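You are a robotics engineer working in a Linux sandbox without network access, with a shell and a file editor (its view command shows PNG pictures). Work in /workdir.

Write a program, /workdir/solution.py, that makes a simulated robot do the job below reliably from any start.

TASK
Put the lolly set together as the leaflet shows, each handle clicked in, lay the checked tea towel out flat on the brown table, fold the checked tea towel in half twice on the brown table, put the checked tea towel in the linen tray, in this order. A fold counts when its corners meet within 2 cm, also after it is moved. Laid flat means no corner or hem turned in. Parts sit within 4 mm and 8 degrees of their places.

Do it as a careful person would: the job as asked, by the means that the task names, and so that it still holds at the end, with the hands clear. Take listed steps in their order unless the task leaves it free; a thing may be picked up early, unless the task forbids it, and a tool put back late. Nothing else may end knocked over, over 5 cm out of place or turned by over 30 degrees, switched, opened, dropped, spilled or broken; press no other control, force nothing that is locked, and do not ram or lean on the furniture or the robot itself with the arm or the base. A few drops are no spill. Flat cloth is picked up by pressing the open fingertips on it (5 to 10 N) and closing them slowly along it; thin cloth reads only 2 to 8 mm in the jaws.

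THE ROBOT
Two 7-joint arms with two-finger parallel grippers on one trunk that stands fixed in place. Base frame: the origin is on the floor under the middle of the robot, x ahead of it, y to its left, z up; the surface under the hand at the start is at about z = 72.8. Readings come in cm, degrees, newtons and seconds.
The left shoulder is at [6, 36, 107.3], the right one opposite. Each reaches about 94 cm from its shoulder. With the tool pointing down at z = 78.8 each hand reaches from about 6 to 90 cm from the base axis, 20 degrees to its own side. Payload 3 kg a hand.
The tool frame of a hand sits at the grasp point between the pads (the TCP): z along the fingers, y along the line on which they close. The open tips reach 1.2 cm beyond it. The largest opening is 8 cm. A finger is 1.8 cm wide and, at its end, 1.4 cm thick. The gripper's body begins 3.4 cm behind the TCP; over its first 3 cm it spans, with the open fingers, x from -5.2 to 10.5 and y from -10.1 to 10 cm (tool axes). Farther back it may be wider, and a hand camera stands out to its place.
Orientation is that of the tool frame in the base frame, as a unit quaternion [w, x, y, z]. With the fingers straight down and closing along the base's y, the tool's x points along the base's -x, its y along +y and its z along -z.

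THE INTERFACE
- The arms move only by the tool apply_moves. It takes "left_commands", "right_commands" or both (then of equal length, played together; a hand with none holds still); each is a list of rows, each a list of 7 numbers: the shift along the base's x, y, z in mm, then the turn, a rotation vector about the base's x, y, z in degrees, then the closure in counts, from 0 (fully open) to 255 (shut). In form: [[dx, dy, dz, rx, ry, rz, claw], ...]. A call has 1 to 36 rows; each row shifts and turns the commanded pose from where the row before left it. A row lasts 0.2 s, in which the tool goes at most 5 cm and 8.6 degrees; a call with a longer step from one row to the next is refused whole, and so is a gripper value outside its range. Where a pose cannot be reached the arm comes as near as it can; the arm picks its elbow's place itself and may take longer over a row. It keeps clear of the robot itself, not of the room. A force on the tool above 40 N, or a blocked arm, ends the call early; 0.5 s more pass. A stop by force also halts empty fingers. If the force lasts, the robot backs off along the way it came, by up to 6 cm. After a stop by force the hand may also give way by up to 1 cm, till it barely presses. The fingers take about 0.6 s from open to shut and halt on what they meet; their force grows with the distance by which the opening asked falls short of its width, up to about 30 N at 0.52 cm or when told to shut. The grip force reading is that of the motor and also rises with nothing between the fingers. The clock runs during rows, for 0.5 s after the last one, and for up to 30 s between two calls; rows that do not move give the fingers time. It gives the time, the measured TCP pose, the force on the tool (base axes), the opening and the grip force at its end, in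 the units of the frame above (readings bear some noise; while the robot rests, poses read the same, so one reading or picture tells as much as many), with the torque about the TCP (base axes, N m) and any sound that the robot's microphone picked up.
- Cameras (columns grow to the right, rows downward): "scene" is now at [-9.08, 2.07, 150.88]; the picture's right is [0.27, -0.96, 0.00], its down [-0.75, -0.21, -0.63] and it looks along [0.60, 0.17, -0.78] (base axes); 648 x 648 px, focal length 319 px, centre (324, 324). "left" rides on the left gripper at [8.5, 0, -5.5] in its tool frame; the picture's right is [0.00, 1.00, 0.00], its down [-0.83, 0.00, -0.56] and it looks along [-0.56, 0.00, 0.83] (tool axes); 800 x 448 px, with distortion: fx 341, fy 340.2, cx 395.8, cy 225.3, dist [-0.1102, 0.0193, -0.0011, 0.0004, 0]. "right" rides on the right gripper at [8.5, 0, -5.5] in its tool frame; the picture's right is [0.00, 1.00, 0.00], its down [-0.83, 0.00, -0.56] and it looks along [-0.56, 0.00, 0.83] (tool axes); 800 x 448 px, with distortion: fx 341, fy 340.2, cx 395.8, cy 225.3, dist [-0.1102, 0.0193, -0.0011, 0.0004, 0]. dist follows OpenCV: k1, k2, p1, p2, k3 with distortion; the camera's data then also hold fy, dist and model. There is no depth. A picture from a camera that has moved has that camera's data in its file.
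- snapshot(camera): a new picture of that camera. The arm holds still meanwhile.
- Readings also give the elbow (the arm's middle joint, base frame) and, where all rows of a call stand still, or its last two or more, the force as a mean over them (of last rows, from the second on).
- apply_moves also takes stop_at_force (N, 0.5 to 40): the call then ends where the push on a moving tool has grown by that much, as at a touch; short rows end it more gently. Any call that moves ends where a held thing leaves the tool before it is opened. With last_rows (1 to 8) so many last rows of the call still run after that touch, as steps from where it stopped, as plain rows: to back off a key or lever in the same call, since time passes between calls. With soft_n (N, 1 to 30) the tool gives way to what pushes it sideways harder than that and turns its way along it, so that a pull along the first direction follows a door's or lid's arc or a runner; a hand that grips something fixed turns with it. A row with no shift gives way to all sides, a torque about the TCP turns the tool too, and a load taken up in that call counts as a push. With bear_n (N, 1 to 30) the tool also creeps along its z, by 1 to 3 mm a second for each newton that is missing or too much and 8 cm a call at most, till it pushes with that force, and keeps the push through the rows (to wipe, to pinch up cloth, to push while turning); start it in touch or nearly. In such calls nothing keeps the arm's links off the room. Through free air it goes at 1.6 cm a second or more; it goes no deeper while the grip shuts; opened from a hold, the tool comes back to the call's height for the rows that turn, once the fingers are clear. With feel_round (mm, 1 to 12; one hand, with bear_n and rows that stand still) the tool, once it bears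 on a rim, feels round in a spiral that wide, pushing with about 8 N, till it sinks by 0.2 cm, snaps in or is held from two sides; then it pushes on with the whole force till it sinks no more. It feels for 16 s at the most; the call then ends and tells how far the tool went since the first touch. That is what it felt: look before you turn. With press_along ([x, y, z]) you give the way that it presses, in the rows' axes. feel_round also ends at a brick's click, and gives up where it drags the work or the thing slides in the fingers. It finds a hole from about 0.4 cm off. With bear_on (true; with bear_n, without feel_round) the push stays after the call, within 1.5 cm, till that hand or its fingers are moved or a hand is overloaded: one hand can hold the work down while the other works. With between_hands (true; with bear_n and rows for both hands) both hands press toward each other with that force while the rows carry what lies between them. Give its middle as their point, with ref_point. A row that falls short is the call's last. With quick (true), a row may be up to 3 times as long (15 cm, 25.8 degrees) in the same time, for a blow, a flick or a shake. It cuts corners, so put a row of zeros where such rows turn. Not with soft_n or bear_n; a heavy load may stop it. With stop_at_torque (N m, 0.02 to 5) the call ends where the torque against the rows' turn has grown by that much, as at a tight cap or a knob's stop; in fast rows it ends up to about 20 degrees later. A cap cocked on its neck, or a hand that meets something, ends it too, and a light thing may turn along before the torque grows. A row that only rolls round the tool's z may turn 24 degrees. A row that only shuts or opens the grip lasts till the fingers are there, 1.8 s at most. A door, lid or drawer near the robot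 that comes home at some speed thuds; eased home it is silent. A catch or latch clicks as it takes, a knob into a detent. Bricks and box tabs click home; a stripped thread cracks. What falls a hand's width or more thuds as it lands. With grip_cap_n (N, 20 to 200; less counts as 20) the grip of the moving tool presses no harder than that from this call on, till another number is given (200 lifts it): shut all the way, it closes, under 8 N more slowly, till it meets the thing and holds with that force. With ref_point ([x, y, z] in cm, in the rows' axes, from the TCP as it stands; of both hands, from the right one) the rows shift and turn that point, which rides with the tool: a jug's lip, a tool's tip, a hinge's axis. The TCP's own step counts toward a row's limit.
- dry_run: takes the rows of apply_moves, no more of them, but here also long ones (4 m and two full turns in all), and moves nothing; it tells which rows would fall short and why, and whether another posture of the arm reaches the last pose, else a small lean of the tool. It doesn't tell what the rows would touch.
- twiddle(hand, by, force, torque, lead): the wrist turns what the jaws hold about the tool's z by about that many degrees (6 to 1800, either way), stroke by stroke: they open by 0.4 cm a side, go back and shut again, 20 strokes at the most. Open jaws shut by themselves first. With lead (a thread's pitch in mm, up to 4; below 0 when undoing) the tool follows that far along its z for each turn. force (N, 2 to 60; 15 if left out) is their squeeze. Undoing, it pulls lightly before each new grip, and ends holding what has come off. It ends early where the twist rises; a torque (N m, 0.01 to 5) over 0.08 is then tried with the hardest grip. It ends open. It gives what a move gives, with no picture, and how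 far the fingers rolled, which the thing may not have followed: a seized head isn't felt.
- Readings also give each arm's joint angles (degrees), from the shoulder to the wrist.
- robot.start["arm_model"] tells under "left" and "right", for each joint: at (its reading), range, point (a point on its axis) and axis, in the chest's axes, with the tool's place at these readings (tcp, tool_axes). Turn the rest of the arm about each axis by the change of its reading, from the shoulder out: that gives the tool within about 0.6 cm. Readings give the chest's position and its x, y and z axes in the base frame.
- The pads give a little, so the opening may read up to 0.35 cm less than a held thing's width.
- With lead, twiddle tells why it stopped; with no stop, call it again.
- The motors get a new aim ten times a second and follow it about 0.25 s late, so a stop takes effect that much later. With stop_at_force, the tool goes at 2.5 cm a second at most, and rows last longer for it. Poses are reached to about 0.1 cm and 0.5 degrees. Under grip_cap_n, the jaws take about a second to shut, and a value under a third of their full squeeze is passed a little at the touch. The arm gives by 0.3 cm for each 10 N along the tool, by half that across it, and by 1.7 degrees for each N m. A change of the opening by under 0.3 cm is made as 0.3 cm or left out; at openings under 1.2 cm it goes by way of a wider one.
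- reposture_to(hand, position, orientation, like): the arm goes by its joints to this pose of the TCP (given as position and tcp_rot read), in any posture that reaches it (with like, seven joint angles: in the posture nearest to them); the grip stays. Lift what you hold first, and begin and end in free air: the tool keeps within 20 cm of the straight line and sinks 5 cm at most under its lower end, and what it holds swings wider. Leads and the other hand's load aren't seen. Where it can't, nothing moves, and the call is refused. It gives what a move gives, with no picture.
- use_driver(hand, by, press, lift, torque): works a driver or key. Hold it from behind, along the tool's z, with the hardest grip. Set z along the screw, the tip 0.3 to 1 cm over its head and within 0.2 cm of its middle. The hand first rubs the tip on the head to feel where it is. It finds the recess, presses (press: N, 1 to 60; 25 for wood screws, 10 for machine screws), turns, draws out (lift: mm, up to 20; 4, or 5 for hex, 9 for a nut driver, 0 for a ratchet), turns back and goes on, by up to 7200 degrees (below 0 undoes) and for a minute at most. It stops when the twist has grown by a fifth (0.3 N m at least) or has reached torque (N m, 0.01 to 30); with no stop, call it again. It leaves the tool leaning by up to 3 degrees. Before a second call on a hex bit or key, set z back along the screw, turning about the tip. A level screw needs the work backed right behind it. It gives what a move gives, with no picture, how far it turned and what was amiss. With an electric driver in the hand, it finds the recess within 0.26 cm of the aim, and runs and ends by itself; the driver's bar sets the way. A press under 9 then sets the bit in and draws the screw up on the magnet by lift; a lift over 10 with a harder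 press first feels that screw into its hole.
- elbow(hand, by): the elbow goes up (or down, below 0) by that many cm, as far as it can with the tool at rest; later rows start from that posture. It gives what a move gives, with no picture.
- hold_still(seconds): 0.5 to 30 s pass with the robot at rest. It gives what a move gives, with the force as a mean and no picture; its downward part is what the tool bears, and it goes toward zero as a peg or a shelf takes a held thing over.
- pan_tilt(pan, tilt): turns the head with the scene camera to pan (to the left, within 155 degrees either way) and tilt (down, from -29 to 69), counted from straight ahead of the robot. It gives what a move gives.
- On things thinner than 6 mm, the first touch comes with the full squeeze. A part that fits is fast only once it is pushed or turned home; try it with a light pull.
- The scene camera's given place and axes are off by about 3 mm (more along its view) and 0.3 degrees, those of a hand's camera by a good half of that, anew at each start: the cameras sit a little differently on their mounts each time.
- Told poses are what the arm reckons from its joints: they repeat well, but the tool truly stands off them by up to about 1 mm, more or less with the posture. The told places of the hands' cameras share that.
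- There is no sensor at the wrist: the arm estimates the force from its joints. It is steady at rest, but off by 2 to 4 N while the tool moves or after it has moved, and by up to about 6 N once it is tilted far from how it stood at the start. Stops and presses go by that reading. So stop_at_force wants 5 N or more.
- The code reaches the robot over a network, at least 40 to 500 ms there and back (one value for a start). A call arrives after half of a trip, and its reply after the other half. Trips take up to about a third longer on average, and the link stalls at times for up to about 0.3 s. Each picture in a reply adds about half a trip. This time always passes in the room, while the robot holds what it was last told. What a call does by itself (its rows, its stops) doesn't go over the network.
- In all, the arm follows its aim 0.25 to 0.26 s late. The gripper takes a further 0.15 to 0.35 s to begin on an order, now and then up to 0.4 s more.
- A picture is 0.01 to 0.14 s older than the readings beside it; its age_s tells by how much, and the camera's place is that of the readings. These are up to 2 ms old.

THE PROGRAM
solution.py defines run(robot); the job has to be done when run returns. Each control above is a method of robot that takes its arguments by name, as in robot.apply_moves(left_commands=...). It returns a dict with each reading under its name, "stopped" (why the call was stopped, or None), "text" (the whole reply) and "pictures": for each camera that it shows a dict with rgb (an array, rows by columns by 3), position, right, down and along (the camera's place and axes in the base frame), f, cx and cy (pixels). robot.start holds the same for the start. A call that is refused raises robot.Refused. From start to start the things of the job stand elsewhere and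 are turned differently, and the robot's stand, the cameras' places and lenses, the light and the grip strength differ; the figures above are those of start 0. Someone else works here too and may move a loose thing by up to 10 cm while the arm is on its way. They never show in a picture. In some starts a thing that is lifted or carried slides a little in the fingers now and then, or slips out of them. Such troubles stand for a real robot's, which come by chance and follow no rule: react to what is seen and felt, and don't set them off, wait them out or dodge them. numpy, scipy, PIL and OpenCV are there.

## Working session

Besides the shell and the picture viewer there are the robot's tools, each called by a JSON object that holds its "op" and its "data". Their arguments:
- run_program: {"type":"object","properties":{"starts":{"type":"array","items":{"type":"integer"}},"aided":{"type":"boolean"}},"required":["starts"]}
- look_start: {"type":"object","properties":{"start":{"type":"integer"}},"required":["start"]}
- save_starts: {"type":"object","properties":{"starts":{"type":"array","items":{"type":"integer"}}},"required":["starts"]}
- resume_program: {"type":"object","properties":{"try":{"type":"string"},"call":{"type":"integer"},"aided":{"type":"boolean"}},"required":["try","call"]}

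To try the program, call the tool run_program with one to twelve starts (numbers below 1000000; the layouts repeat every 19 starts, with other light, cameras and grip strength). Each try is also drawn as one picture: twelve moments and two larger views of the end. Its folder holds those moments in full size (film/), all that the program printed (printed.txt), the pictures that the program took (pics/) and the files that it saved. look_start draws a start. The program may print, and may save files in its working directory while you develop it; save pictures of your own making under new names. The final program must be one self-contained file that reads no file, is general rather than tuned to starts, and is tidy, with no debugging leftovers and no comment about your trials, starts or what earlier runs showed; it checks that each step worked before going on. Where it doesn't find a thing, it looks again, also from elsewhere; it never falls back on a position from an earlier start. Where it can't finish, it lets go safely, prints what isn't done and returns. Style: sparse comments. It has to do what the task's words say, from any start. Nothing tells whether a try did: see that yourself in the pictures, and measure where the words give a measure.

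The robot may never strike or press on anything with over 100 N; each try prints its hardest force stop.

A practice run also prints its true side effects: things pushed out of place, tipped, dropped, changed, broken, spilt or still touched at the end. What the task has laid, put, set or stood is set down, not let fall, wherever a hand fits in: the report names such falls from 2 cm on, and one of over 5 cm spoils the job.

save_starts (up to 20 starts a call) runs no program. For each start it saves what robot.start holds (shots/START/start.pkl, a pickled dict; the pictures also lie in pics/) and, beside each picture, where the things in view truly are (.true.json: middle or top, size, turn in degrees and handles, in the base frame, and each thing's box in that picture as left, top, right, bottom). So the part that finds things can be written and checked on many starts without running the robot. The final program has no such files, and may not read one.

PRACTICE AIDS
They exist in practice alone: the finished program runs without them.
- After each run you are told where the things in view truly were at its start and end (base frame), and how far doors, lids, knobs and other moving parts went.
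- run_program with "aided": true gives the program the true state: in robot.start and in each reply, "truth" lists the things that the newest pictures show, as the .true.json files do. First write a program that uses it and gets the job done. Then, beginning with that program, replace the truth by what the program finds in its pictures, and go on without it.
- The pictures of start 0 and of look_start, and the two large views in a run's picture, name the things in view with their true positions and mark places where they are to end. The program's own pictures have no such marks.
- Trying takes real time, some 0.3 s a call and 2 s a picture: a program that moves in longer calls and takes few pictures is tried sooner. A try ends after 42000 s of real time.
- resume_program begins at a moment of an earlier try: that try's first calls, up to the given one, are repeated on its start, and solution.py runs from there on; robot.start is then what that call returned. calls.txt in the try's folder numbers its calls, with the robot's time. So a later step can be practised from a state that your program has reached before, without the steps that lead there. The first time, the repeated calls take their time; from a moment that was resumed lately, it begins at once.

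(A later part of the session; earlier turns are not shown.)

```bash
cd /workdir && cat src/90_run.py src/36_stow.py src/01_dev.py src/95_dev.py
```

```text
# ---------------------------------------------------------------- the job

def fold_and_stow(room):
    rim, folding = Rim(room), Folding(room)
    if room.rim is None:
        rim.feel()
    corners = folding.check_half(folding.fold_once(Spreading(room).spread()))
    rim.draw_out(rim.fold_again(*folding.near_end(corners)))
    locate_tray(room)
    berth = rim.berth()
    errs(rim, "FOLD2")  #D
    slide_tray(room, berth @ frame(R=rot(Z, 90)))
    rim.lay_in(berth)


def put_towel_away(room):
    home, stowed = locate_tray(room), False
    room.rig.grip(HANDS, 0.0, grip_cap_n=200)
    for _ in range(24):
        try:
            Towel(room).put_down()
            room.park()
            slide_tray(room, home)
            stowed and errs(Towel(room), "SUCCESS"); stowed &= not PAR["again"]  #D
            if stowed:
                return
            fold_and_stow(room)
            stowed = True
        except (Failure, room.rig.robot.Refused) as trouble:
            reason = trouble
            true(Towel(room), f"TROUBLE {trouble}")  #D
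    raise Failure(reason)


def do_job(room):
    room.go({h: shifted(room.rig.pose(h), [-4, 0, 10]) for h in HANDS})
    room.park()
    room.calibrate_cameras()
    room.find_furniture()
    Assembly(room).run()
    room.park()
    dump(room, f'room{CALLS[0]}.pkl'); log("ASSEMBLED")  #D
    put_towel_away(room)


def run(robot):
    robot = Spy(robot)  #D
    room = Room(Rig(robot))
    try:
        do_job(room)
    except (Failure, robot.Refused) as trouble:
        print(f"Not done: {'' if len(room.seated) == len(SEATS) else 'the lolly set and '}the towel, as {trouble}.")
        with contextlib.suppress(Failure):
            if room.carried:
                Assembly(room).recover()
            elif room.pinched:
                Towel(room).put_down()
    with contextlib.suppress(Failure):
        room.park()
# ---------------------------------------------------------------- the tray

def locate_tray(room):
    room.park()
    for turn in (0, -15, 15):
        room.rig.turn_head(turn + (40 if room.tray is None else bearing(room.tray.pose[:3, 3])), 50)
        tray = find_tray(room.rig.look("scene"), room.table, room.tray)
        if tray:
            room.tray = Thing(TRAY_WALLS, tray.pose)
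            log("tray", tray.pose[:3, 3], bearing(tray.pose[:3, 0]), [(t.get("centre"), t.get("yaw")) for t in room.rig.robot.truth if "tray" in t["name"]])  #D
            return tray.pose
    raise Failure("the tray is not to be seen")


def slide_tray(room, goal):
    """Takes a wall of the tray with the left hand and slides the tray to the goal."""
    rig, arm = room.rig, room.rig.arms["left"]
    for _ in range(4):
        now = room.tray.pose
        goal = min((goal @ frame(R=rot(Z, half)) for half in (0, 180)), key=lambda p: gap(p, now)[1])
        if gap(now, goal)[0] < 1.5 and gap(now, goal)[1] < 5:
            return
        way, options = [blend(now, goal, share) for share in np.linspace(0, 1, 9)], []
        walls = (0, 15.2), (90, 11.2), (180, 15.2), (270, 11.2)
        for (turn, reach), along, flip, lean in itertools.product(walls, (0, 5, -5), (90, -90), (0, 15, -15)):
            hold = down(rot(Z, turn) @ [reach, along, 3.2], turn + flip, lean)
            joints, slack = arm.solve([pose @ hold for pose in way])
            if slack.min() > 4 and np.abs(np.diff(joints, axis=0)).max() < 45:
                options.append((reach / 4 + abs(along) / 5 + abs(lean) / 15 + max(25 - slack.min(), 0) / 5, hold, joints[0]))
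        if not options:
            raise Failure("the tray is out of reach")
        _, hold, joints = min(options, key=lambda option: option[0])
        rig.asked["left"] = 3.2
        room.travel({"left": shifted(now @ hold, 5 * Z)}, {"left": joints})
        if not rig.probe("left", now @ hold, 0.5, 8) and rig.grip("left", 0.0, wait=2, grip_cap_n=200) > 0.15:
            log("wall", hold[:3, 3], rig.opening("left"), rig.state["left_finger_force"])  #D
            rig.move("left", [pose @ hold for pose in way[1:]], speed=1.2, turn=3.5, smooth=3)
            log("slid", rig.force("left"), rig.opening("left"), rig.state["stopped"])  #D
            room.tray.pose = rig.pose("left") @ inverse(hold)
        rig.grip("left", 3.2, wait=2)
        room.go({"left": room.raised(rig.pose("left"), 8)}, speed=2.0)
        locate_tray(room)
    raise Failure("the tray does not go where it should")


import time, pickle  #D
np.set_printoptions(precision=2, suppress=True, linewidth=220)  #D
T0, CALLS, LOGFILE = time.time(), [0, 0.0], [None]  #D
def log(*a):  #D
    print(f"[{CALLS[0]} {CALLS[1]:.1f}s {time.time() - T0:.0f}r]", *(np.round(x, 2) if isinstance(x, float) or isinstance(x, tuple) and all(isinstance(y, float) for y in x) else x for x in a), file=LOGFILE[0], flush=True)  #D
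PICS, LIMIT, PAR = [0], [5200], dict(again=False)  #D
def note(kind, **k):  #D
    pickle.dump(dict(k, kind=kind, pic=PICS[0], call=CALLS[0]), open("notes.pkl", "ab"))  #D
def extra(rig):  #D
    return " | ".join(l for l in rig.state["text"].split("\n") if not l.startswith(("left_", "right_", "chest", "head", "clock")) and "joints allow" not in l)  #D
class Spy:  #D
    def __init__(self, robot):  #D
        self.robot, self.start, self.Refused, self.truth = robot, robot.start, robot.Refused, []  #D
        LOGFILE[0] = open("log.txt", "w")  #D
    def __getattr__(self, name):  #D
        def call(**k):  #D
            CALLS[0] += 1  #D
            if time.time() - T0 > LIMIT[0]: raise TimeoutError  #D
            try: r = getattr(self.robot, name)(**k)  #D
            except self.Refused as e: CALLS[0] -= 1; log("REFUSED", name, str(e)[:160]); raise  #D
            CALLS[1] = r.get("clock", CALLS[1]) or CALLS[1]  #D
            if name == "snapshot":  #D
                PICS[0] += 1  #D
                self.truth = r.get("truth") or []  #D
            return r  #D
        return call  #D
def dump(room, name, **more):  #D
    t = lambda x: None if x is None else (x.shape.name, x.pose)  #D
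    pickle.dump(dict({k: t(getattr(room, k)) for k in ("table", "tray", "leaflet", "stand", "block")}, loose=[t(x) for x in room.loose], seated={k: t(x) for k, x in room.seated.items()}, heap=room.heap, errors=room.rig.mount_errors, mounts=room.rig.mounts, start={k: v for k, v in room.rig.robot.start.items() if k not in ('pictures', 'text', 'truth')}, **more), open(name, "wb"))  #D
def tell(rig, text, camera=None):  #D
    camera and rig.look(camera)  #D
    t = [t for t in rig.robot.truth if t["name"] == "checked tea towel"]  #D
    log(text, *(("| true", " ".join("%.1f,%.1f,%.1f" % tuple(c) for c in t[0]["own_corners"]), t[0]["lies_open"]) if t else ()))  #D
    return np.array(t[0]["own_corners"]) if t else None  #D
def true(S, tag, cam="scene"):  #D
    cam and S.rig.look(cam); t = [t for t in S.rig.robot.truth if t["name"] == "checked tea towel"]  #D
    c = np.array(t[0]["own_corners"]) if t else np.zeros((0, 3))  #D
    log(tag, " ".join("%.1f,%.1f,%.1f" % tuple(p) for p in apply(inverse(S.site), c)), t and t[0]["lies_open"], "tcp", *(np.round(apply(inverse(S.site), backed(S.rig.pose(h), -TIP)[:3, 3]), 1) for h in HANDS if h in S.held))  #D
    return np.array([at_height(p, S.room.z) for p in c])  #D
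def errs(S, tag, cam="scene"):  #D
    cam and S.rig.look(cam); t = [t for t in S.rig.robot.truth if t["name"] == "checked tea towel"]  #D
    if not t: return log(tag, "unseen", [S.rig.opening(h) for h in HANDS])  #D
    c = apply(inverse(S.site), np.array(t[0]["own_corners"]))  #D
    near = ["%d%d:%.1f(%.1f,%.1f,%.1f)" % (i, j, norm(c[i] - c[j]), *(c[j] - c[i])) for i, j in itertools.combinations(range(4), 2) if norm(c[i] - c[j]) < 9]  #D
    log(tag, " ".join("%.1f,%.1f,%.1f" % tuple(p) for p in c), *(near if len(near) < 3 else ["max %.1f" % norm(c[:, None] - c).max()]), [S.rig.opening(h) for h in HANDS])  #D


_run = run  #D
def run(robot):  #D
    import traceback  #D
    try: _run(robot)  #D
    except Exception as e: log(traceback.format_exc()); print("EXC", repr(e)[:80])  #D
```

```bash
cd /workdir && cat src/33_flat.py src/34_fold.py src/35_rim.py
```

```text
class Flattening(Towel):
    """Draws the towel over the table's rim, which opens what is tucked under its near side."""

    def flatten(self):
        corners, _, _ = self.inspect()
        for _ in range(2):
            self.iron(corners)
            corners, sharp, straight = self.inspect()
            if sharp.all() and straight.all():
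                return corners
            if not (sharp[:2].all() and straight[0] and straight[1::2].any()):
                break
        raise Failure("the towel does not come to lie flat")

    def inspect(self):
        """The corners, the far ones first; which of them lie open, and which sides have their full length and no dent."""
        outline = self.overview()
        pose, length, width = outline.sheet()
        inwards, share = inwards_of(apply(pose, CORNERS)), outline.area / (LONG * SHORT)
        tips = np.argmin(outline.points @ inwards.T, axis=0)
        ends = np.where(outline.sure[tips, None], outline.points[tips], apply(pose, np.sign(CORNERS) * [width, length, 0] / 2))
        corners = np.array([outline.square(*corner) for corner in zip(ends, inwards)])
        true(self, f"SHEET {share:.2f} {length:.1f} {width:.1f} sides {sides_of(corners)} at {apply(inverse(self.site), pose[:3, 3])[:2]} {gap(pose, self.site)[1]:.0f} |", None)  #D
        if share < 0.55 or gap(pose, self.site)[1] > 30:
            raise Failure("the towel has not opened out")
        hems = np.linspace(ends, np.roll(ends, -1, 0), 20)[2:-2]
        dents, nearest = cKDTree(outline.points).query(hems)
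        dents = np.max(dents * (~outline.covers(hems) & outline.sure[nearest]), axis=0)
        outlines, corners = self.close_ups(corners)
        sharp = [o.bluntness(*corner) < 0.85 and o.reach(*corner) > -1.15 for o, *corner in zip(outlines, corners, inwards)]
        log("FLAWS", *("%.1f" % max(o.bluntness(*c), -o.reach(*c) - 0.3) for o, *c in zip(outlines, corners, inwards)), "/", *("%.1f" % s for s in np.maximum(np.abs(sides_of(corners) - [LONG, SHORT] * 2), dents - 0.7)))  #D
        return corners, np.array(sharp), (np.abs(sides_of(corners) - [LONG, SHORT] * 2) < 1.15) & (dents < 1.85)

    def hem(self, half, *stops, left=0.0):
        return {h: [(self.at(ahead, left + SIDE[h] * half, height), self.way(-1, 0)) for ahead, height in stops] for h in HANDS}

    def landing(self, half, skew):
        """How far ahead and to the left the hem is best set down, and the stances there; its middle is `skew` left of the hands'."""
        options = []
        for shift, left in itertools.product((0, -1.5, 1.5), (0, -1.2, 1.2, 2.4)):
            near = max(self.near + shift, self.edge - 0.7)
            end = near + SHORT - NIP
            choices = {h: self.stances(h, self.at(end, left - skew + SIDE[h] * half), self.way(-1, 0), 0.0, frame(3.5 * self.way(0, SIDE[h])))
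                       for h in HANDS}
            cost, plan = self.together({h: [s for s in choices[h] if s.turn == self.held[h]] for h in HANDS})
            options.append((cost + self.crowding(near, left) + (abs(shift) + abs(left)) / 3, end, left - skew, plan))
        return min(options, key=lambda option: option[0])[1:]

    def iron(self, corners):
        """Hangs the towel from two ridges in its far hem, draws it onto the site and spreads the ridges out again."""
        rig, across = self.rig, self.way(0, -1)
        insets = min(itertools.product((0, 1.9), (0, 1.9, 3.8)), key=lambda more: self.pinch_plan(self.hem_grips(corners, more))[0] + sum(more))
        grips = self.hem_grips(corners, insets)
        log("IRON", 1, insets)  #D
        if not self.pinch_sides(grips, unit(grips["right"][0] - grips["left"][0])):
            return
        self.carry(self.hem(self.apart / 2 - 0.2, (-2, 16), (self.edge + 6, 33), (self.edge - 3, 36)), speed=2.5, smooth=4, settle=5)
        half = self.tauten(LONG - 2 * RIDGE + 1.4 - sum(insets))
        true(self, f"HUNG")  #D
        end, left, plan = self.landing(half, (insets[0] - insets[1]) / 2)
        self.carry(self.hem(half, (self.edge - 3, 22), (self.edge + 14, 10), (end - 0.8, 5), left=left), speed=2.2, smooth=3)
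        if not plan:
            log("NO TOUCHDOWN")  #D
            self.carry(self.hem(half - 1, (end - 0.8, 1), left=left), smooth=1)
            return self.release(HANDS)
        # Coming down inward makes the corners that dangle beside the hands lie outward.
        swoop = (0, 3.2 + max(insets) / 2), (1.8, 0.7), (0, 0.7)
        rig.move_both({h: [shifted(heeled(s.tool, SIDE[h] * across), inward * SIDE[h] * across + up * Z) for inward, up in swoop]
                       for h, s in plan.items()}, speed=0.8, turn=5.0)
        for hand in HANDS:
            rig.probe(hand, shifted(rig.pose(hand), -1.5 * Z), 0.16, 6)
        true(self, f"DOWN {np.array([rig.place(h)[2] - s.tool[2, 3] for h, s in plan.items()])} {[round(angle_between(s.tool[:3, 2], -Z)) for s in plan.values()]}")  #D
        self.held.clear()
        self.work_on_cloth(HANDS, RIDGE - 0.4, across)
        self.lift_off()


class Folding(Towel):
    """Folds by lifting the towel at both ends of its middle line and laying it down to one side."""

    # A leaning hand gathers more cloth from one side than from the other.
    LEANS = {0: 0.0, 6: 0.1, 12: 0.35, 17: 1.0, 24: 2.5}

    def crease(self, place, half, *stops):
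        """Ways for hands that hold a crease along the y of a place."""
        return {h: [(apply(place, [ahead, SIDE[h] * half, height]), -SIDE[h] * place[:3, 1]) for ahead, height in stops] for h in HANDS}

    def awkward(self, place, half, *aheads):
        """A rough cost of holding a crease ahead of a place: arms stretched, cramped or passing over the other hand."""
        tips, lacks = {h: apply(place, [(ahead, SIDE[h] * half, 0) for ahead in aheads]) for h in HANDS}, []
        for hand, arm in self.rig.arms.items():
            out, across = (tips[hand] - arm.shoulder) * [1, 1, 0], tips[OTHER[hand]] - tips[hand]
            aside = -SIDE[hand] * np.cross(unit(out), across)[:, 2]
            lacks += [(norm(out) - 76) / 8, (38 - norm(out)) / 10, ((out * across).sum(1) < 0) * (19 - aside) / 5]
        return (np.maximum(lacks, 0) ** 2).sum(0).max()

    def strain(self, ways, plan):
        """How awkward it is for the arms to follow their ways from given stances."""
        try:
            return np.mean([cost for cost, _ in self.track(ways, plan)])
        except Failure:
            return np.inf

    def stroke_off(self, way, stroke, width):
        """Opens the jaws on the move, so that the rear fingers lay the pinched ridges flat."""
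        rows = {hand: [] for hand in HANDS}
        for share, hand in itertools.product((0.25, 0.5, 0.75, 1, 1, 1), HANDS):
            self.rig.asked[hand] = share * width
            rows[hand].append(self.rig.row(hand, stroke / 12 * way))
        self.rig.send(rows)
        left, right = map(self.tips, HANDS)
        with contextlib.suppress(Failure):
            self.carry(self.crease(midway(left, right), norm(left - right) / 2, (stroke / 2, 1)), speed=1.0, smooth=1, settle=0)
        self.held.clear()
        self.rig.move_both({hand: shifted(backed(self.rig.pose(hand), 3), 3 * Z) for hand in HANDS}, speed=1.0)

    def half_places(self):
        """Places for the first crease, best first: the towel has to slide from there to the rim."""
        room, options = self.room, []
        things, lane = cKDTree(room.obstacles()[:, :2]), LANE.skin[LANE.skin[:, 2] < 0.1]
        for ahead, left, turn in itertools.product((3, 7), range(-4, 36, 2), range(-90, 91, 15)):
            place = room.rim @ frame(left * Y, rot(Z, turn)) @ frame(-HALF.mean(0))
            place = shifted(place, (ahead - room.rim_distance(apply(place, HALF)).min()) * room.rim[:3, 0])
            side = self.near_end(apply(place, HALF))[0]
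            free = [things.query(apply(blend(side, room.rim, share), lane)[:, :2])[0].min() for share in (0, 0.25, 0.5, 0.75)]
            cost = self.awkward(place, 16.5, -24, 0) + self.awkward(side, 10.5, 4) + norm(np.divide(gap(side, room.rim), (60, 60))) ** 2
            options.append((cost + tightness(free[0] - 2, 5.0) + tightness(min(free) - 0.5, 2.0), place))
        return [option for option in sorted(options, key=lambda option: option[0])[:12] if option[0] < np.inf]

    def near_end(self, corners):
        """The end of the folded towel that faces the rim, and the hand on the side of its hems."""
        ends = (midway(*corners[[2, 1]]), "left"), (midway(*corners[[0, 3]]), "right")
        return min(ends, key=lambda end: gap(end[0], self.room.rim)[1])

    def lifting(self, start, top, half, height):
        shares = (0, 0.25), (0, 0.65), (0.12, 0.95), (0.6, 1), (1, 1)
        return joined(*(self.crease(blend(start, top, across), half, (0, up * height)) for across, up in shares))

    def fold_once(self, corners):
        """Returns the corners of the folded towel, those of the crease first."""
        places, options = self.half_places(), []
        for grips in self.middle_grips(corners, RIDGE, NIP):
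            cost, plan = self.pinch_plan(grips)
            start, half = midway(grips["left"][0], grips["right"][0]), norm(grips["left"][0] - grips["right"][0]) / 2
            for rank, place in places if plan else ():
                lift = self.lifting(start, place @ frame(-32.5 * X), half, HALF_DROP + 4)
                lay = self.crease(place, half, (-30.5, HALF_DROP + 0.3), (-19.3, HALF_DROP - 2), (-9, 12), (-2, 3), (0.5, 1))
                options.append((cost + rank + self.strain(joined(lift, lay, self.crease(place, half, (6.5, 2))), plan), grips, lift, lay, place))
        log("fold options", np.array([o[0] for o in options]), np.array([p[0] for p in places])[[0, -1]])  #D
        cost, *choice = min(options, key=lambda option: option[0], default=[np.inf])
        if cost == np.inf:
            raise Failure("the arms cannot fold the towel where it lies")
        grips, lift, lay, place = choice
        log("place", apply(inverse(self.site), place[:3, 3])[:2], round(bearing(place[:3, 0]) - bearing(self.site[:3, 0])))  #D
        if not self.pinch_sides(grips):
            raise Failure("the hands got no good hold of the towel's middle")
        self.carry(lift, speed=2.0, smooth=3)
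        self.rig.rest(2.0)
        errs(self, "up 1")  #D
        self.carry(lay, speed=2.0, smooth=3)
        self.stroke_off(place[:3, 0], 6.0, 6.0)
        return apply(place, HALF)

    def check_half(self, corners):
        """Where the corners do not meet, the folded towel is longer or wider than a half."""
        outlines, corners = self.close_ups(corners, 0.4)
        ways = unit(np.roll(corners, -1, 0) - corners)
        bounds = np.array([o.bound(corners[k], ways[k], -ways[k - 1]) for k, o in enumerate(outlines)])
        lacks = [-outlines[k].reach(bounds[k], unit(ways[k] - ways[k - 1])) for k in (2, 3)]
        excess = (sides_of(bounds) - [SHORT, LONG / 2] * 2)[1:]
        errs(self, f"FOLD1 {excess} {np.array(lacks)} |", None)  #D
        if (excess > [1.75, 1.35, 1.75]).any() or excess.min() < -1.5 or max(lacks) > 1.3:
            raise Failure("the first fold is askew")
        return corners


def midway(left, right):
    """The level frame in the middle between two points, with its y toward the first."""
    return frame((left + right) / 2, rot(Z, bearing(left - right) - 90))


def joined(*ways):
    return {hand: [stop for way in ways for stop in way[hand]] for hand in HANDS}


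class Rim(Towel):
    """Takes all layers of the folded towel by their faces where one side of it sticks out over the table's rim.

    A side is a frame in the middle of that side, with its x into the cloth. A stop tells how far ahead of a side
    and how high the near fingertips are, how far the tools lean and, optionally, how wide the jaws are.
    """

    OVERHANG, SPAN, BITE = 2.5, 10.5, 3.6
    IN_TRAY = frame(-8.3 * X)
    hems = "left"
    TRAY_STOPS = (12.5, 22, 35), (16.0, 16.0, 35), (13.3, 12.3, 35), (6.0, 4.2, 22), (BITE, 1.9, 22)

    @property
    def rim(self):
        return self.room.rim

    def abreast(self, side, ahead, height, lean=0.0, width=0.0, span=SPAN):
        return {h: backed(side @ frame((ahead, SIDE[h] * span, height), rot(Y, -lean)) @ down(width / 2 * X, -90 * SIDE[h]), TIP)
                for h in HANDS}

    def follow(self, side, *stops, **options):
        tools = [self.abreast(side, *stop) for stop in stops]
        stopped = self.rig.move_both({h: [t[h] for t in tools] for h in HANDS}, **options)
        self.check_holds()
        self.room.check(stopped, {})
        self.room.go({hand: tool for hand, tool in tools[-1].items() if not self.rig.is_at(hand, tool)})

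    def work_jaws(self, side, first, last, rows):
        """Goes evenly from one stop to the next, opening included; the jaws are told a row ahead, as they begin late."""
        stops = np.linspace(first, last, rows + 1)
        tools = [self.abreast(side, *stop) for stop in [*stops, last]]
        self.room.check(self.rig.play({h: [t[h] for t in tools] for h in HANDS}, [*stops[1:, 3], last[3], last[3]]), {})

    def feel(self):
        room, rig, site = self.room, self.rig, self.room.rim_site()
        seen = max((site @ frame(left * Y) for left in range(-12, 7)), key=room.elbow_room)
        rig.asked.update(left=0.0, right=0.0)
        room.travel(self.abreast(seen, 0, 10))
        for hand in HANDS:
            for ahead in (-3.5, -6, -8.5):
                room.go({hand: self.abreast(seen, ahead, 2)[hand]}, speed=1.5)
                if not rig.probe(hand, self.abreast(seen, ahead, -1.2)[hand], 0.4, 7):
                    break
                room.go({hand: shifted(rig.pose(hand), 2 * Z)})
            if self.tips(hand)[2] > room.z - 0.6 or not rig.probe(hand, self.abreast(seen, 4, -1.2)[hand], 0.3, 6):
                raise Failure("the table's rim is not where it was seen")
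        log("felt", *(apply(inverse(seen), self.tips(h))[0] + 1.42 for h in HANDS), site[:3, 3])  #D
        felt = midway(*(at_height(self.tips(h), room.z) for h in HANDS)) @ frame(1.42 * X)
        room.rim = felt @ frame((inverse(felt) @ site)[1, 3] * Y)
        room.table.pose = felt @ frame((0.7, (inverse(felt) @ room.table.pose)[1, 3], 0))
        self.follow(felt, (-2.2, -1), (-2.2, 2), (0, 10), speed=1.5)

    def draw_out(self, side):
        """Slides the towel under the fingertips until that side of it overhangs."""
        rig, depth = self.rig, self.OVERHANG + 2.1
        rig.asked.update(left=0.0, right=0.0)
        self.room.travel(self.abreast(side, depth, 10))
        side = self.side_below(side)
        self.follow(side, (depth, 2), speed=0.8)
        for hand, tool in self.abreast(side, depth, -0.6).items():
            rig.probe(hand, tool, 0.16, 6)
        way = [blend(side, self.rim @ frame(-self.OVERHANG * X), share) @ inverse(side) for share in np.linspace(0, 1, 7)[1:]]
        stopped = rig.move_both({h: [motion @ rig.pose(h) for motion in way] for h in HANDS},
                                speed=0.8, turn=3.0, settle=2, bear_n=4, press_along=[0, 0, -1])
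        self.room.check(stopped, {})
        self.follow(self.rim, (2.1, 6), speed=1.5)
        errs(self, "at rim", "left")  #D

    def clears_plate(self, *stop):
        bodies = [Thing(GRIPPER, tool) for tool in self.abreast(self.rim, *stop).values()]
        return Thing(PLATE, np.eye(4)).distance(skin_of(bodies)).min() > 0.45

    def scoop(self):
        """Slips the near fingers under the overhang from the sides, lifts it with the backs of their pads and shuts the jaws on it."""
        room, rig = self.room, self.rig
        lean, dip = next((s for s in SCOOPS if self.clears_plate(-0.45, -s[1], s[0], OPEN, 15.5)), SCOOPS[-1])
        last = next((angle for angle in (lean, lean - 6) if self.clears_plate(-0.3, 0.4, angle)), 15)
        rig.asked.update(left=OPEN, right=OPEN)
        room.travel(self.abreast(self.rim, 12, 25, 10))
        # With the elbows kept high, leaning takes the wrists round their straight posture.
        for stop in ((10, 24, lean, OPEN), (7, 15, lean, OPEN), (4, 8, lean, OPEN), (-0.45, 3, lean, OPEN, 15.5)):
            rig.unwind(HANDS)
            self.follow(self.rim, stop, speed=1.5, turn=4.0)
        log("  round", *(rig.joints(h)[[2, 4, 5]].round() for h in HANDS))  #D
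        self.follow(self.rim, (-0.45, -dip, lean, OPEN, 15.5), speed=0.6, settle=2)
        self.follow(self.rim, (-0.45, -dip, lean, OPEN), speed=0.6, settle=2)
        errs(self, f"under {lean} {last}", "left"); rig.look("right")  #D
        self.follow(self.rim, (-0.3, 0.4, lean, OPEN), speed=0.3)
        self.held.update(left=0, right=0)
        self.work_jaws(self.rim, (-0.3, 0.4, lean, OPEN), (-0.3, 0.4, last, 0), 12)
        errs(self, "shut", "left"); rig.look("right")  #D
        self.follow(self.rim, (5, 6, max(lean, 25)), (14, 21, max(lean, 25)), speed=1.5, smooth=3)

    def let_go(self, side, height, lean):
        """Lays the held side down and draws the near fingers out from under it."""
        self.follow(side, (self.BITE, height, lean), speed=0.8, smooth=2)
        errs(self, "down", "left")  #D
        self.held.clear()
        self.work_jaws(side, (self.BITE, height, lean, 0), (self.BITE - 0.5, height, lean, 4), 6)
        self.follow(side, (0, height, lean, 4), (-0.6, height + 2, lean, 4), (1, height + 10, 10, 4), speed=0.7)
        errs(self, "let go", None)  #D

    def check_packet(self, side, floor=0.0):
        """A layer that sticks out makes the folded towel longer or wider than a quarter."""
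        hems = [apply(inverse(side), Outline(self.room, self.rig.look(hand), floor + 0.5).hems) for hand in HANDS]
        hems = [np.vstack([points[SIDE[hand] * points[:, 1] > 7], 5 * X]) for hand, points in zip(HANDS, hems)]
        lengths = np.array([np.ptp(points[:, 0]) for points in hems])
        width = hems[0][:, 1].max() - hems[1][:, 1].min()
        errs(self, f"PACKET {lengths} {width:.1f} |", None)  #D
        if lengths.max() > SHORT / 2 + 1.35 or lengths.min() < SHORT / 2 - 2.7 or abs(width - LONG / 2) > 1.5:
            raise Failure("the second fold is askew")

    def side_below(self, guess):
        """The side whose corners the hands' cameras see under them, measured from the towel's own corners."""
        corners = {}
        for hand in HANDS:
            outline, ahead, across = Outline(self.room, self.rig.look(hand)), guess[:3, 0], -SIDE[hand] * guess[:3, 1]
            tip = outline.corner_like(guess[:3, 3] - LONG / 4 * across, unit(ahead + across), 5.0).tip
            corners[hand] = outline.bound(tip, ahead, across)
        errs(self, f"below {np.ravel(apply(inverse(self.site), [*corners.values()])[:, :2])} |", None)  #D
        if abs(norm(corners["left"] - corners["right"]) - LONG / 2) > 2.5:
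            raise Failure("a side of the folded towel does not lie straight")
        return frame(corners[self.hems], midway(*corners.values())[:3, :3]) @ frame(-LONG / 4 * SIDE[self.hems] * Y)

    def fold_again(self, side, hems):
        """Hangs the towel from one end, draws its lower half onto the table and lays the upper half back over it."""
        self.hems = hems
        self.draw_out(side)
        self.scoop()
        self.follow(self.rim, (10, SHORT), (-4, SHORT), speed=2.0, turn=4.0, smooth=3)
        self.rig.rest(2.0)
        self.follow(self.rim, (-4, SHORT - 7), speed=1.5, smooth=2)
        self.follow(self.rim, (27.5, 15.3, 20), speed=2.0, smooth=4)
        self.follow(self.rim, (20.5, 15, 25), (14.5, 10.5, 25), speed=1.4, smooth=4)
        side = self.side_below(self.rim @ frame(3.5 * X))
        self.follow(side, (6.8, 7.6, 25), (4.6, 4.5, 25), speed=0.8, smooth=2)
        side, slide = self.side_below(side), 0.0
        for _ in range(3):
            # The upper half may drag the lower one along.
            aim, before = side @ frame((0.4 * slide - 0.45) * X), side
            self.follow(aim, (self.BITE + 0.5, 3.0, 25), (self.BITE, 1.6, 25), speed=0.8, smooth=2)
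            side = self.side_below(side)
            slide = (inverse(before) @ side)[0, 3]
            if (inverse(aim) @ side)[0, 3] > 0.05:
                break
        self.let_go(aim, 1.6, 25)
        self.check_packet(side)
        return side

    def berth(self):
        """The nearest place for the tray at which both hands reach into it; its x runs across the tray."""
        room, now, options = self.room, self.room.tray.pose, []
        things = room.obstacles(room.tray)
        taken = np.vstack([things[things[:, 2] < room.z + 1], apply(self.rim, PACKET.skin - self.OVERHANG * X)])
        kept = np.vstack([taken, apply(self.rim, PACKET.skin * [0.6, 1.25, 1] - 3 * X)])
        for ahead, left, turn in itertools.product(range(12, 40, 2), range(-4, 44, 2), range(-30, 41, 10)):
            place = self.rim @ frame((ahead, left, 0), rot(Z, turn))
            pose = min((place @ frame(R=rot(Z, quarter)) for quarter in (90, -90)), key=lambda p: gap(p, now)[1])
            overhang = max(-room.rim_distance(apply(pose, TRAY.corners)).min(), 0)
            if overhang < 3 and clearance([Thing(TRAY, pose)], kept) > 2.5 \
                    and clearance([Thing(TRAY, blend(now, pose, share)) for share in (0.25, 0.5, 0.75)], taken) > 1.5:
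                options.append(((sum(gap(pose, now)) + abs(turn)) / 100 + (overhang / 3) ** 2, place))
        tools = [[self.abreast(place @ self.IN_TRAY, *stop) for stop in self.TRAY_STOPS] for _, place in options]
        costs, joints = np.array([cost for cost, _ in options]), {}
        for hand, arm in self.rig.arms.items() if options else ():
            angles, slack = arm.solve([[stop[hand] for stop in stops] for stops in tools])
            joints[hand], slack = angles.reshape(len(tools), -1, 7), slack.reshape(len(tools), -1).min(1)
            costs += np.where(slack < 4, np.inf, np.maximum(20 - slack, 0) / 15)
        for k in np.argsort(costs)[:np.isfinite(costs).sum()]:
            if all(clearance(hand_parts(stop["left"], 1.6) + hand_parts(stop["right"], 1.6), things) > 2
                   and room.room_between({h: joints[h][k, n] for h in HANDS}) > 2 for n, stop in enumerate(tools[k])):
                log("berth", costs[k], apply(inverse(self.rim), options[k][1][:3, 3])[:2], round(gap(options[k][1], self.rim)[1]))  #D
                return options[k][1]
        raise Failure("there is no place for the tray within both arms' reach")

    def lay_in(self, berth):
        tray = min((self.room.tray.pose @ frame(R=rot(Z, quarter)) for quarter in (90, -90)), key=lambda place: gap(place, berth)[1])
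        side, (over, inside, *along, last) = tray @ self.IN_TRAY, self.TRAY_STOPS
        self.scoop()
        self.follow(blend(self.rim, side, 0.5), over, speed=2.0, turn=4.0, smooth=2)
        self.follow(side, over, speed=2.0, turn=4.0, smooth=3)
        self.rig.rest(2.0)
        self.follow(side, inside, speed=0.8, smooth=2, settle=4)
        errs(self, "inside", "left")  #D
        self.follow(side, *along, speed=1.5, smooth=3)
        self.let_go(side, *last[1:])
        self.check_packet(side, TRAY_FLOOR)


SCOOPS = (40, 3.0), (35, 2.7), (30, 2.4), (26, 2.1), (22, 2.0)
```

```bash
cd /workdir && cat src/30_cloth.py src/05_rig.py
```

```text
# ---------------------------------------------------------------- seeing the towel

def sides_of(corners):
    return norm(np.roll(corners, -1, 0) - corners)


def inwards_of(corners):
    return unit(unit(np.roll(corners, 1, 0) - corners) + unit(np.roll(corners, -1, 0) - corners))


class Corner:
    def __init__(self, tip, inward, angle):
        self.tip, self.inward, self.angle = tip, inward, angle


class Outline:
    """The towel's rim as a picture shows it on the table, anticlockwise in even steps."""

    STEP = 0.25

    def __init__(self, room, picture, height=0.2):
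        self.plan = plan = Plan(room.table.pose, (-3, 66), (-62, 62), 0.2)
        points = plan.points + height * Z
        pixels = picture.project(points)
        seen = picture.inside(pixels, 2) & (picture.depth(points) > 0)
        seen &= sample(room.hidden(picture).astype(np.uint8), pixels, cv2.INTER_NEAREST) == 0
        stripes, grey, redness = (sample(colour_map(picture, colour), pixels) for colour in ("check", "cloth", "redness"))
        cloth = seen & (np.maximum(grey, stripes) > 0.5)
        cloth &= sample(shadow(picture, room.things(room.tray), 3).astype(np.uint8), pixels, cv2.INTER_NEAREST) == 0
        checked = morph(morph(cloth & (stripes > 0.5), cv2.MORPH_CLOSE, 9), cv2.MORPH_OPEN, 12)
        if picture.camera in HANDS and checked.any():
            # The table's sheen is grey too, but redder than the white squares.
            redder = redness - np.percentile(redness[checked], 88)
            cloth &= (redder < 0.12) & ~morph(cloth & (redder > 0.035) & ~checked, cv2.MORPH_OPEN, 3)
        cloth = morph(cloth, cv2.MORPH_OPEN, 1)
        self.mask = ndimage.binary_fill_holes(largest(cloth, stripes + 0.01))
        self.area = float(self.mask.sum() * plan.cell ** 2)
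        if self.area < 2 or self.area > 60 and stripes[self.mask].mean() < 0.02:
            raise Failure("the towel is not to be seen")
        self.shade = np.log(sample(picture.rgb[..., 0], pixels) + 8.0, dtype=np.float32)
        self.hems = plan.points[self.mask & morph(morph(seen & ~cloth, cv2.MORPH_OPEN, 5), cv2.MORPH_DILATE, 1)]
        rim = cv2.findContours(self.mask.astype(np.uint8), cv2.RETR_EXTERNAL, cv2.CHAIN_APPROX_NONE)[0][0][::-1, 0]
        rim = ndimage.gaussian_filter1d(rim.astype(float), 1.0, axis=0, mode="wrap")
        way = np.concatenate([[0], np.cumsum(norm(np.diff(rim, axis=0)))]) * plan.cell
        rim = np.column_stack([np.interp(np.arange(0, way[-1], self.STEP), way, c) for c in rim.T])
        self.points = plan.place(rim)
        self.sure = sample(ndimage.binary_erosion(seen, iterations=3).astype(np.uint8), rim, cv2.INTER_NEAREST) > 0

    def covers(self, points):
        return sample(self.mask.astype(np.uint8), self.plan.cells(points), cv2.INTER_NEAREST) > 0

    def corners(self, blunt=130):
        """The tips of the rim, with the way into the cloth and the angle between the edges."""
        reach = int(5 / self.STEP)
        ahead, behind = (unit(sum(np.roll(self.points, -side * k, 0) - self.points for k in range(2, reach, 2)))
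                         for side in (1, -1))
        angles = np.degrees(np.arctan2(np.cross(ahead, behind)[:, 2], (ahead * behind).sum(1))) % 360
        tips = (angles == ndimage.minimum_filter1d(angles, reach, mode="wrap")) & (angles < blunt)
        tips &= ndimage.minimum_filter1d(self.sure, reach + 1, mode="wrap")
        return [Corner(self.points[k], rot(Z, angles[k] / 2) @ ahead[k], angles[k]) for k in np.flatnonzero(tips)]

    def weave(self, spot, radius):
        """The direction of the stripes round a spot, as a bearing between -45 and 45."""
        near = (norm(self.plan.points - spot) < radius) & morph(self.mask, cv2.MORPH_ERODE, 3)
        offsets, turns = self.plan.points[near] - spot, np.arange(0, 180, 3)
        if len(offsets) < 100:
            raise Failure("the towel does not lie where it was drawn")
        shades = (self.shade[near] - self.shade[near].mean()) * np.cos(norm(offsets) / radius * np.pi / 2)
        phases = 2j * np.pi * offsets @ np.array([heading(turn) for turn in turns]).T
        strength = np.max([np.abs(shades @ np.exp(phases / period)) for period in (3.2, 3.6, 4.0, 4.4)], axis=0)
        return np.degrees(np.angle(strength ** 4 @ np.exp(4j * np.radians(turns)))) / 4

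    def sheet(self):
        """Frame and size of the least rectangle round the towel."""
        middle, turn, length, width = rectangle(self.points)
        return frame(middle, rot(Z, wrap(turn - 90, 180))), length, width

    def corner_like(self, tip, inward, within):
        """The corner that best matches the expected one."""
        near = [c for c in self.corners(150) if norm(c.tip - tip) < within and angle_between(c.inward, inward) < 75]
        if not near:
            raise Failure("a corner of the towel is not where it should be")
        return min(near, key=lambda c: (c.tip - tip) @ inward + 0.5 * norm(c.tip - tip) + max(c.angle - 95, 0) / 15)

    def square(self, tip, inward):
        """Where the hems of a corner meet when they are drawn straight on, whatever becomes of the tip itself."""
        local = (self.hems - tip) @ np.column_stack([inward, np.cross(Z, inward), Z])
        local = local[(np.abs(norm(local) - 8.5) < 4) & (local[:, 0] > 0)]
        sides, fits = [local[side * local[:, 1] > 1] for side in (1, -1)], []
        if min(map(len, sides)) < 8:
            return tip
        for turn in range(-24, 25, 2):
            normals = np.array([heading(turn - 45), heading(turn + 45)])
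            offsets = [np.median(side @ normal) for side, normal in zip(sides, normals)]
            misfit = sum(np.minimum(np.abs(s @ n - o), 0.5).mean() for s, n, o in zip(sides, normals, offsets))
            fits.append((misfit, (np.array(offsets) - 0.1) @ normals))
        misfit, meeting = min(fits, key=lambda f: f[0])
        return tip + rot(Z, bearing(inward)) @ meeting * (norm(meeting) < 3.5)

    def reach(self, tip, inward):
        """How far the cloth sticks out beyond a point near one of its corners."""
        return float(np.max((tip - self.hems[norm(self.hems - tip) < 4]) @ inward, initial=-4))

    def bluntness(self, tip, inward):
        """How much is cut off the right angle that the cloth makes near a tip."""
        local = (self.points[norm(self.points - tip) < 6] - tip) @ np.column_stack([inward, np.cross(Z, inward)])
        if len(local) == 0:
            return np.inf
        return max(np.ptp(local[local[:, 0] < local[:, 0].min() + depth, 1]) / 2 - depth for depth in (0.5, 1.0, 1.5))

    def bound(self, tip, *ways):
        """The corner of the right angle, its sides running the given ways, that just takes in the cloth near a tip."""
        return tip - sum(self.reach(tip, way) * way for way in ways)

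    def span(self, corner, depth):
        """Middle and width of the cloth across a corner, as far in as fingers at that depth reach."""
        across, steps = np.cross(Z, corner.inward), np.arange(-4, 4.01, 0.2)
        lines = corner.tip + np.linspace(0, depth + 0.9, 8)[:, None, None] * corner.inward + steps[:, None] * across
        covered = np.append(steps[self.covers(lines).any(0)], 0.0)
        return corner.tip + depth * corner.inward + across * (covered.min() + covered.max()) / 2, np.ptp(covered)


class Rig:
    """The robot, driven by absolute poses."""

    def __init__(self, robot):
        self.robot = robot
        self.state, self.table, self.clicked = robot.start, None, False
        self.arms = {h: Arm(robot.start, h) for h in HANDS}
        self.asked = {h: OPEN for h in HANDS}
        self.mounts = {h: inverse(self.pose(h)) @ self.shoot(h).told for h in HANDS}
        self.mount_errors = {h: np.eye(4) for h in HANDS}

    def pose(self, hand):
        return read_pose(self.state, hand)

    def place(self, hand):
        return np.array(self.state[hand + "_position"], float)

    def opening(self, hand):
        return float(self.state[hand + "_gripper_width"])

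    def force(self, hand):
        return np.array(self.state[hand + "_wrist_force"], float)

    def joints(self, hand):
        return np.array(self.state[hand + "_joint angles"], float)

    def shoot(self, camera):
        return Picture(self.robot.snapshot(camera=camera)["pictures"][camera], camera)

    def look(self, camera):
        picture = self.shoot(camera)
        picture.table = self.table
        if camera in HANDS:
            picture.tool, picture.opening = picture.told @ inverse(self.mounts[camera]), self.opening(camera)
            picture.pose = picture.told @ self.mount_errors[camera]
        return picture

    def row(self, hand, shift=(0, 0, 0), turn=(0, 0, 0)):
        claw = float(np.clip(255 * (1 - self.asked[hand] / OPEN), 0, 255))
        return [*(10.0 * float(s) for s in shift), *map(float, turn), claw]

    def send(self, rows, **options):
        self.state = self.robot.apply_moves(**{h + "_commands": r for h, r in rows.items()}, **options)
        self.clicked |= bool(re.search("^heard.*(snap|click)", self.state["text"], re.MULTILINE))
        return self.state["stopped"]

    def play(self, tracks, widths=None, **options):
        """Runs through one pose a row for each hand, and one opening if given; returns why it stopped early, or None."""
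        count = len(next(iter(tracks.values())))
        for first in range(0, count, 36):
            rows = {}
            for hand, track in tracks.items():
                now, rows[hand] = self.pose(hand), []
                for k, goal in enumerate(track[first:first + 36], first):
                    shift, turn = goal[:3, 3] - now[:3, 3], rotvec(goal[:3, :3] @ now[:3, :3].T)
                    share = 1 / max(1, norm(shift) / 4.95, norm(turn) / 8.55)
                    self.asked[hand] = widths[k] if widths else self.asked[hand]
                    rows[hand].append(self.row(hand, shift * share, turn * share))
                    now = blend(now, goal, share)
            stopped = self.send(rows, **options)
            if stopped or "out of reach" in self.state["text"]:
                return stopped
        return None

    def move_both(self, goals, speed=4.0, turn=8.0, settle=1, smooth=1, **options):
        """Straight moves through each hand's list of poses, in step with each other, averaged over `smooth` rows."""
        ways = {h: [self.pose(h)] + (g if isinstance(g, list) else [g]) for h, g in goals.items()}
        tracks = {h: [] for h in ways}
        for leg in range(len(next(iter(ways.values()))) - 1):
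            spans = np.array([gap(way[leg], way[leg + 1]) for way in ways.values()])
            count = max(1, int(np.ceil((spans / [speed, turn]).max())))
            for hand, way in ways.items():
                tracks[hand] += [blend(way[leg], way[leg + 1], (k + 1) / count) for k in range(count)]
        for hand, way in ways.items():
            track = np.array(way[:1] * (smooth - 1) + tracks[hand] + way[-1:] * (settle + smooth - 1))
            means = [track[k - smooth:k].mean(0) for k in range(smooth, len(track) + 1)]
            tracks[hand] = [aim(*mean[:3, [3, 2, 0]].T) for mean in means]
        return self.play(tracks, **options)

    def move(self, hand, goal, **options):
        return self.move_both({hand: goal}, **options)

    def probe(self, hand, goal, speed, force):
        """Moves toward the goal until something stops the hand twice at one place; tells whether it did."""
        for _ in range(6):
            before = self.place(hand)
            if not self.move(hand, goal, speed=speed, stop_at_force=force):
                return False
            if norm(self.place(hand) - before) < 0.15:
                break
            speed = min(speed, 0.16)
        return True

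    def swing(self, ways, speed):
        """Follows each hand's poses, slowly where it sinks near the table, and ends in the posture of its last joints."""
        steps = np.array([[(*gap(a, b), (a[2, 3] - b[2, 3]) * (b[2, 3] < TABLE_HEIGHT + 16)) for a, b in zip(poses, poses[1:])]
                          for poses, _ in ways.values()])
        rows = np.concatenate([[0], np.cumsum((steps / [speed, 8.2, 1.5]).max((0, 2)) + 1e-6)])
        marks = np.interp(np.linspace(0, rows[-1], int(rows[-1]) + 2)[1:-1], rows, np.arange(len(rows)))
        stopped = self.play({h: [blend(*poses[int(m):int(m) + 2], m % 1) for m in marks] + [poses[-1]] * 2
                             for h, (poses, _) in ways.items()})
        for hand, (poses, joints) in () if stopped else ways.items():
            self.take_posture(hand, poses[-1], joints[-1])
        return stopped

    def take_posture(self, hand, goal, joints, floor=20.0):
        """Takes a posture in steps so small that the tool hardly stirs, or else with a swing that stays over the floor."""
        arm, now = self.arms[hand], self.joints(hand)
        if self.is_at(hand, goal):
            if np.abs(joints - now).max() < 18:
                return
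            for count in (2, 3, 5, 9):
                steps, slack = arm.solve([goal] * count, np.linspace(now, joints, count), 6)
                strays = [gap(arm.tool_at(between), goal) for between in (steps[1:] + steps[:-1]) / 2]
                if slack[1:].min() >= 0 and np.less(strays, (0.8, 4)).all():
                    for step in steps[1:]:
                        self.reposture(hand, goal, step)
                    log("  posture", hand, count - 1, *(q.round().astype(int) for q in (now, self.joints(hand) - joints)), np.round(gap(self.pose(hand), goal), 1))  #D
                    return
        shares = np.linspace(0, 1, 5)
        way = arm.path(now, joints, self.pose(hand), goal, shares)
        if min(pose[2, 3] for pose in way) > TABLE_HEIGHT + floor:
            for pose, share in zip(way[1:], shares[1:]):
                self.reposture(hand, pose, now + share * (joints - now))
            log("  SWUNG", hand, *(q.round().astype(int) for q in (now, self.joints(hand), joints)))  #D

    def relax(self, hands):
        """Undoes the drift of the elbows."""
        for hand in hands:
            self.take_posture(hand, self.pose(hand), self.arms[hand].solve(self.pose(hand), self.joints(hand))[0][0], np.inf)

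    def unwind(self, hands, floor=20.0):
        """Brings the arms back to the plain postures for their poses."""
        for hand in hands:
            (joints,), (slack,) = self.arms[hand].solve(self.pose(hand))
            if slack > 0:
                self.take_posture(hand, self.pose(hand), joints, floor)

    def is_at(self, hand, goal, within=0.5):
        shift, turn = gap(self.pose(hand), goal)
        return shift < within and turn < 6 * within

    def break_out(self, hand, goal, floor):
        """Frees an arm whose joints are at their ends by turning them straight to the plain posture at a goal."""
        self.take_posture(hand, goal, self.arms[hand].solve(goal)[0][0], floor)

    def reposture(self, hand, goal, joints):
        x, y, z, w = Rotation.from_matrix(goal[:3, :3]).as_quat().tolist()
        try:
            self.state = self.robot.reposture_to(hand=hand, position=goal[:3, 3].tolist(),
                                                 orientation=[w, x, y, z], like=joints.tolist())
        except self.robot.Refused:
            if not self.is_at(hand, goal):
                raise Failure(f"the {hand} arm finds no way to its goal") from None

    def grip(self, hands, width, wait=1, **options):
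        hands = [hands] if isinstance(hands, str) else list(hands)
        for hand in hands:
            self.asked[hand] = width
        self.send({h: [self.row(h)] * (1 + wait) for h in hands}, **options)
        return self.opening(hands[0])

    def rest(self, seconds=0.5):
        self.state = self.robot.hold_still(seconds=seconds)

    def turn_head(self, pan, tilt):
        self.state = self.robot.pan_tilt(pan=float(pan), tilt=float(tilt))
```

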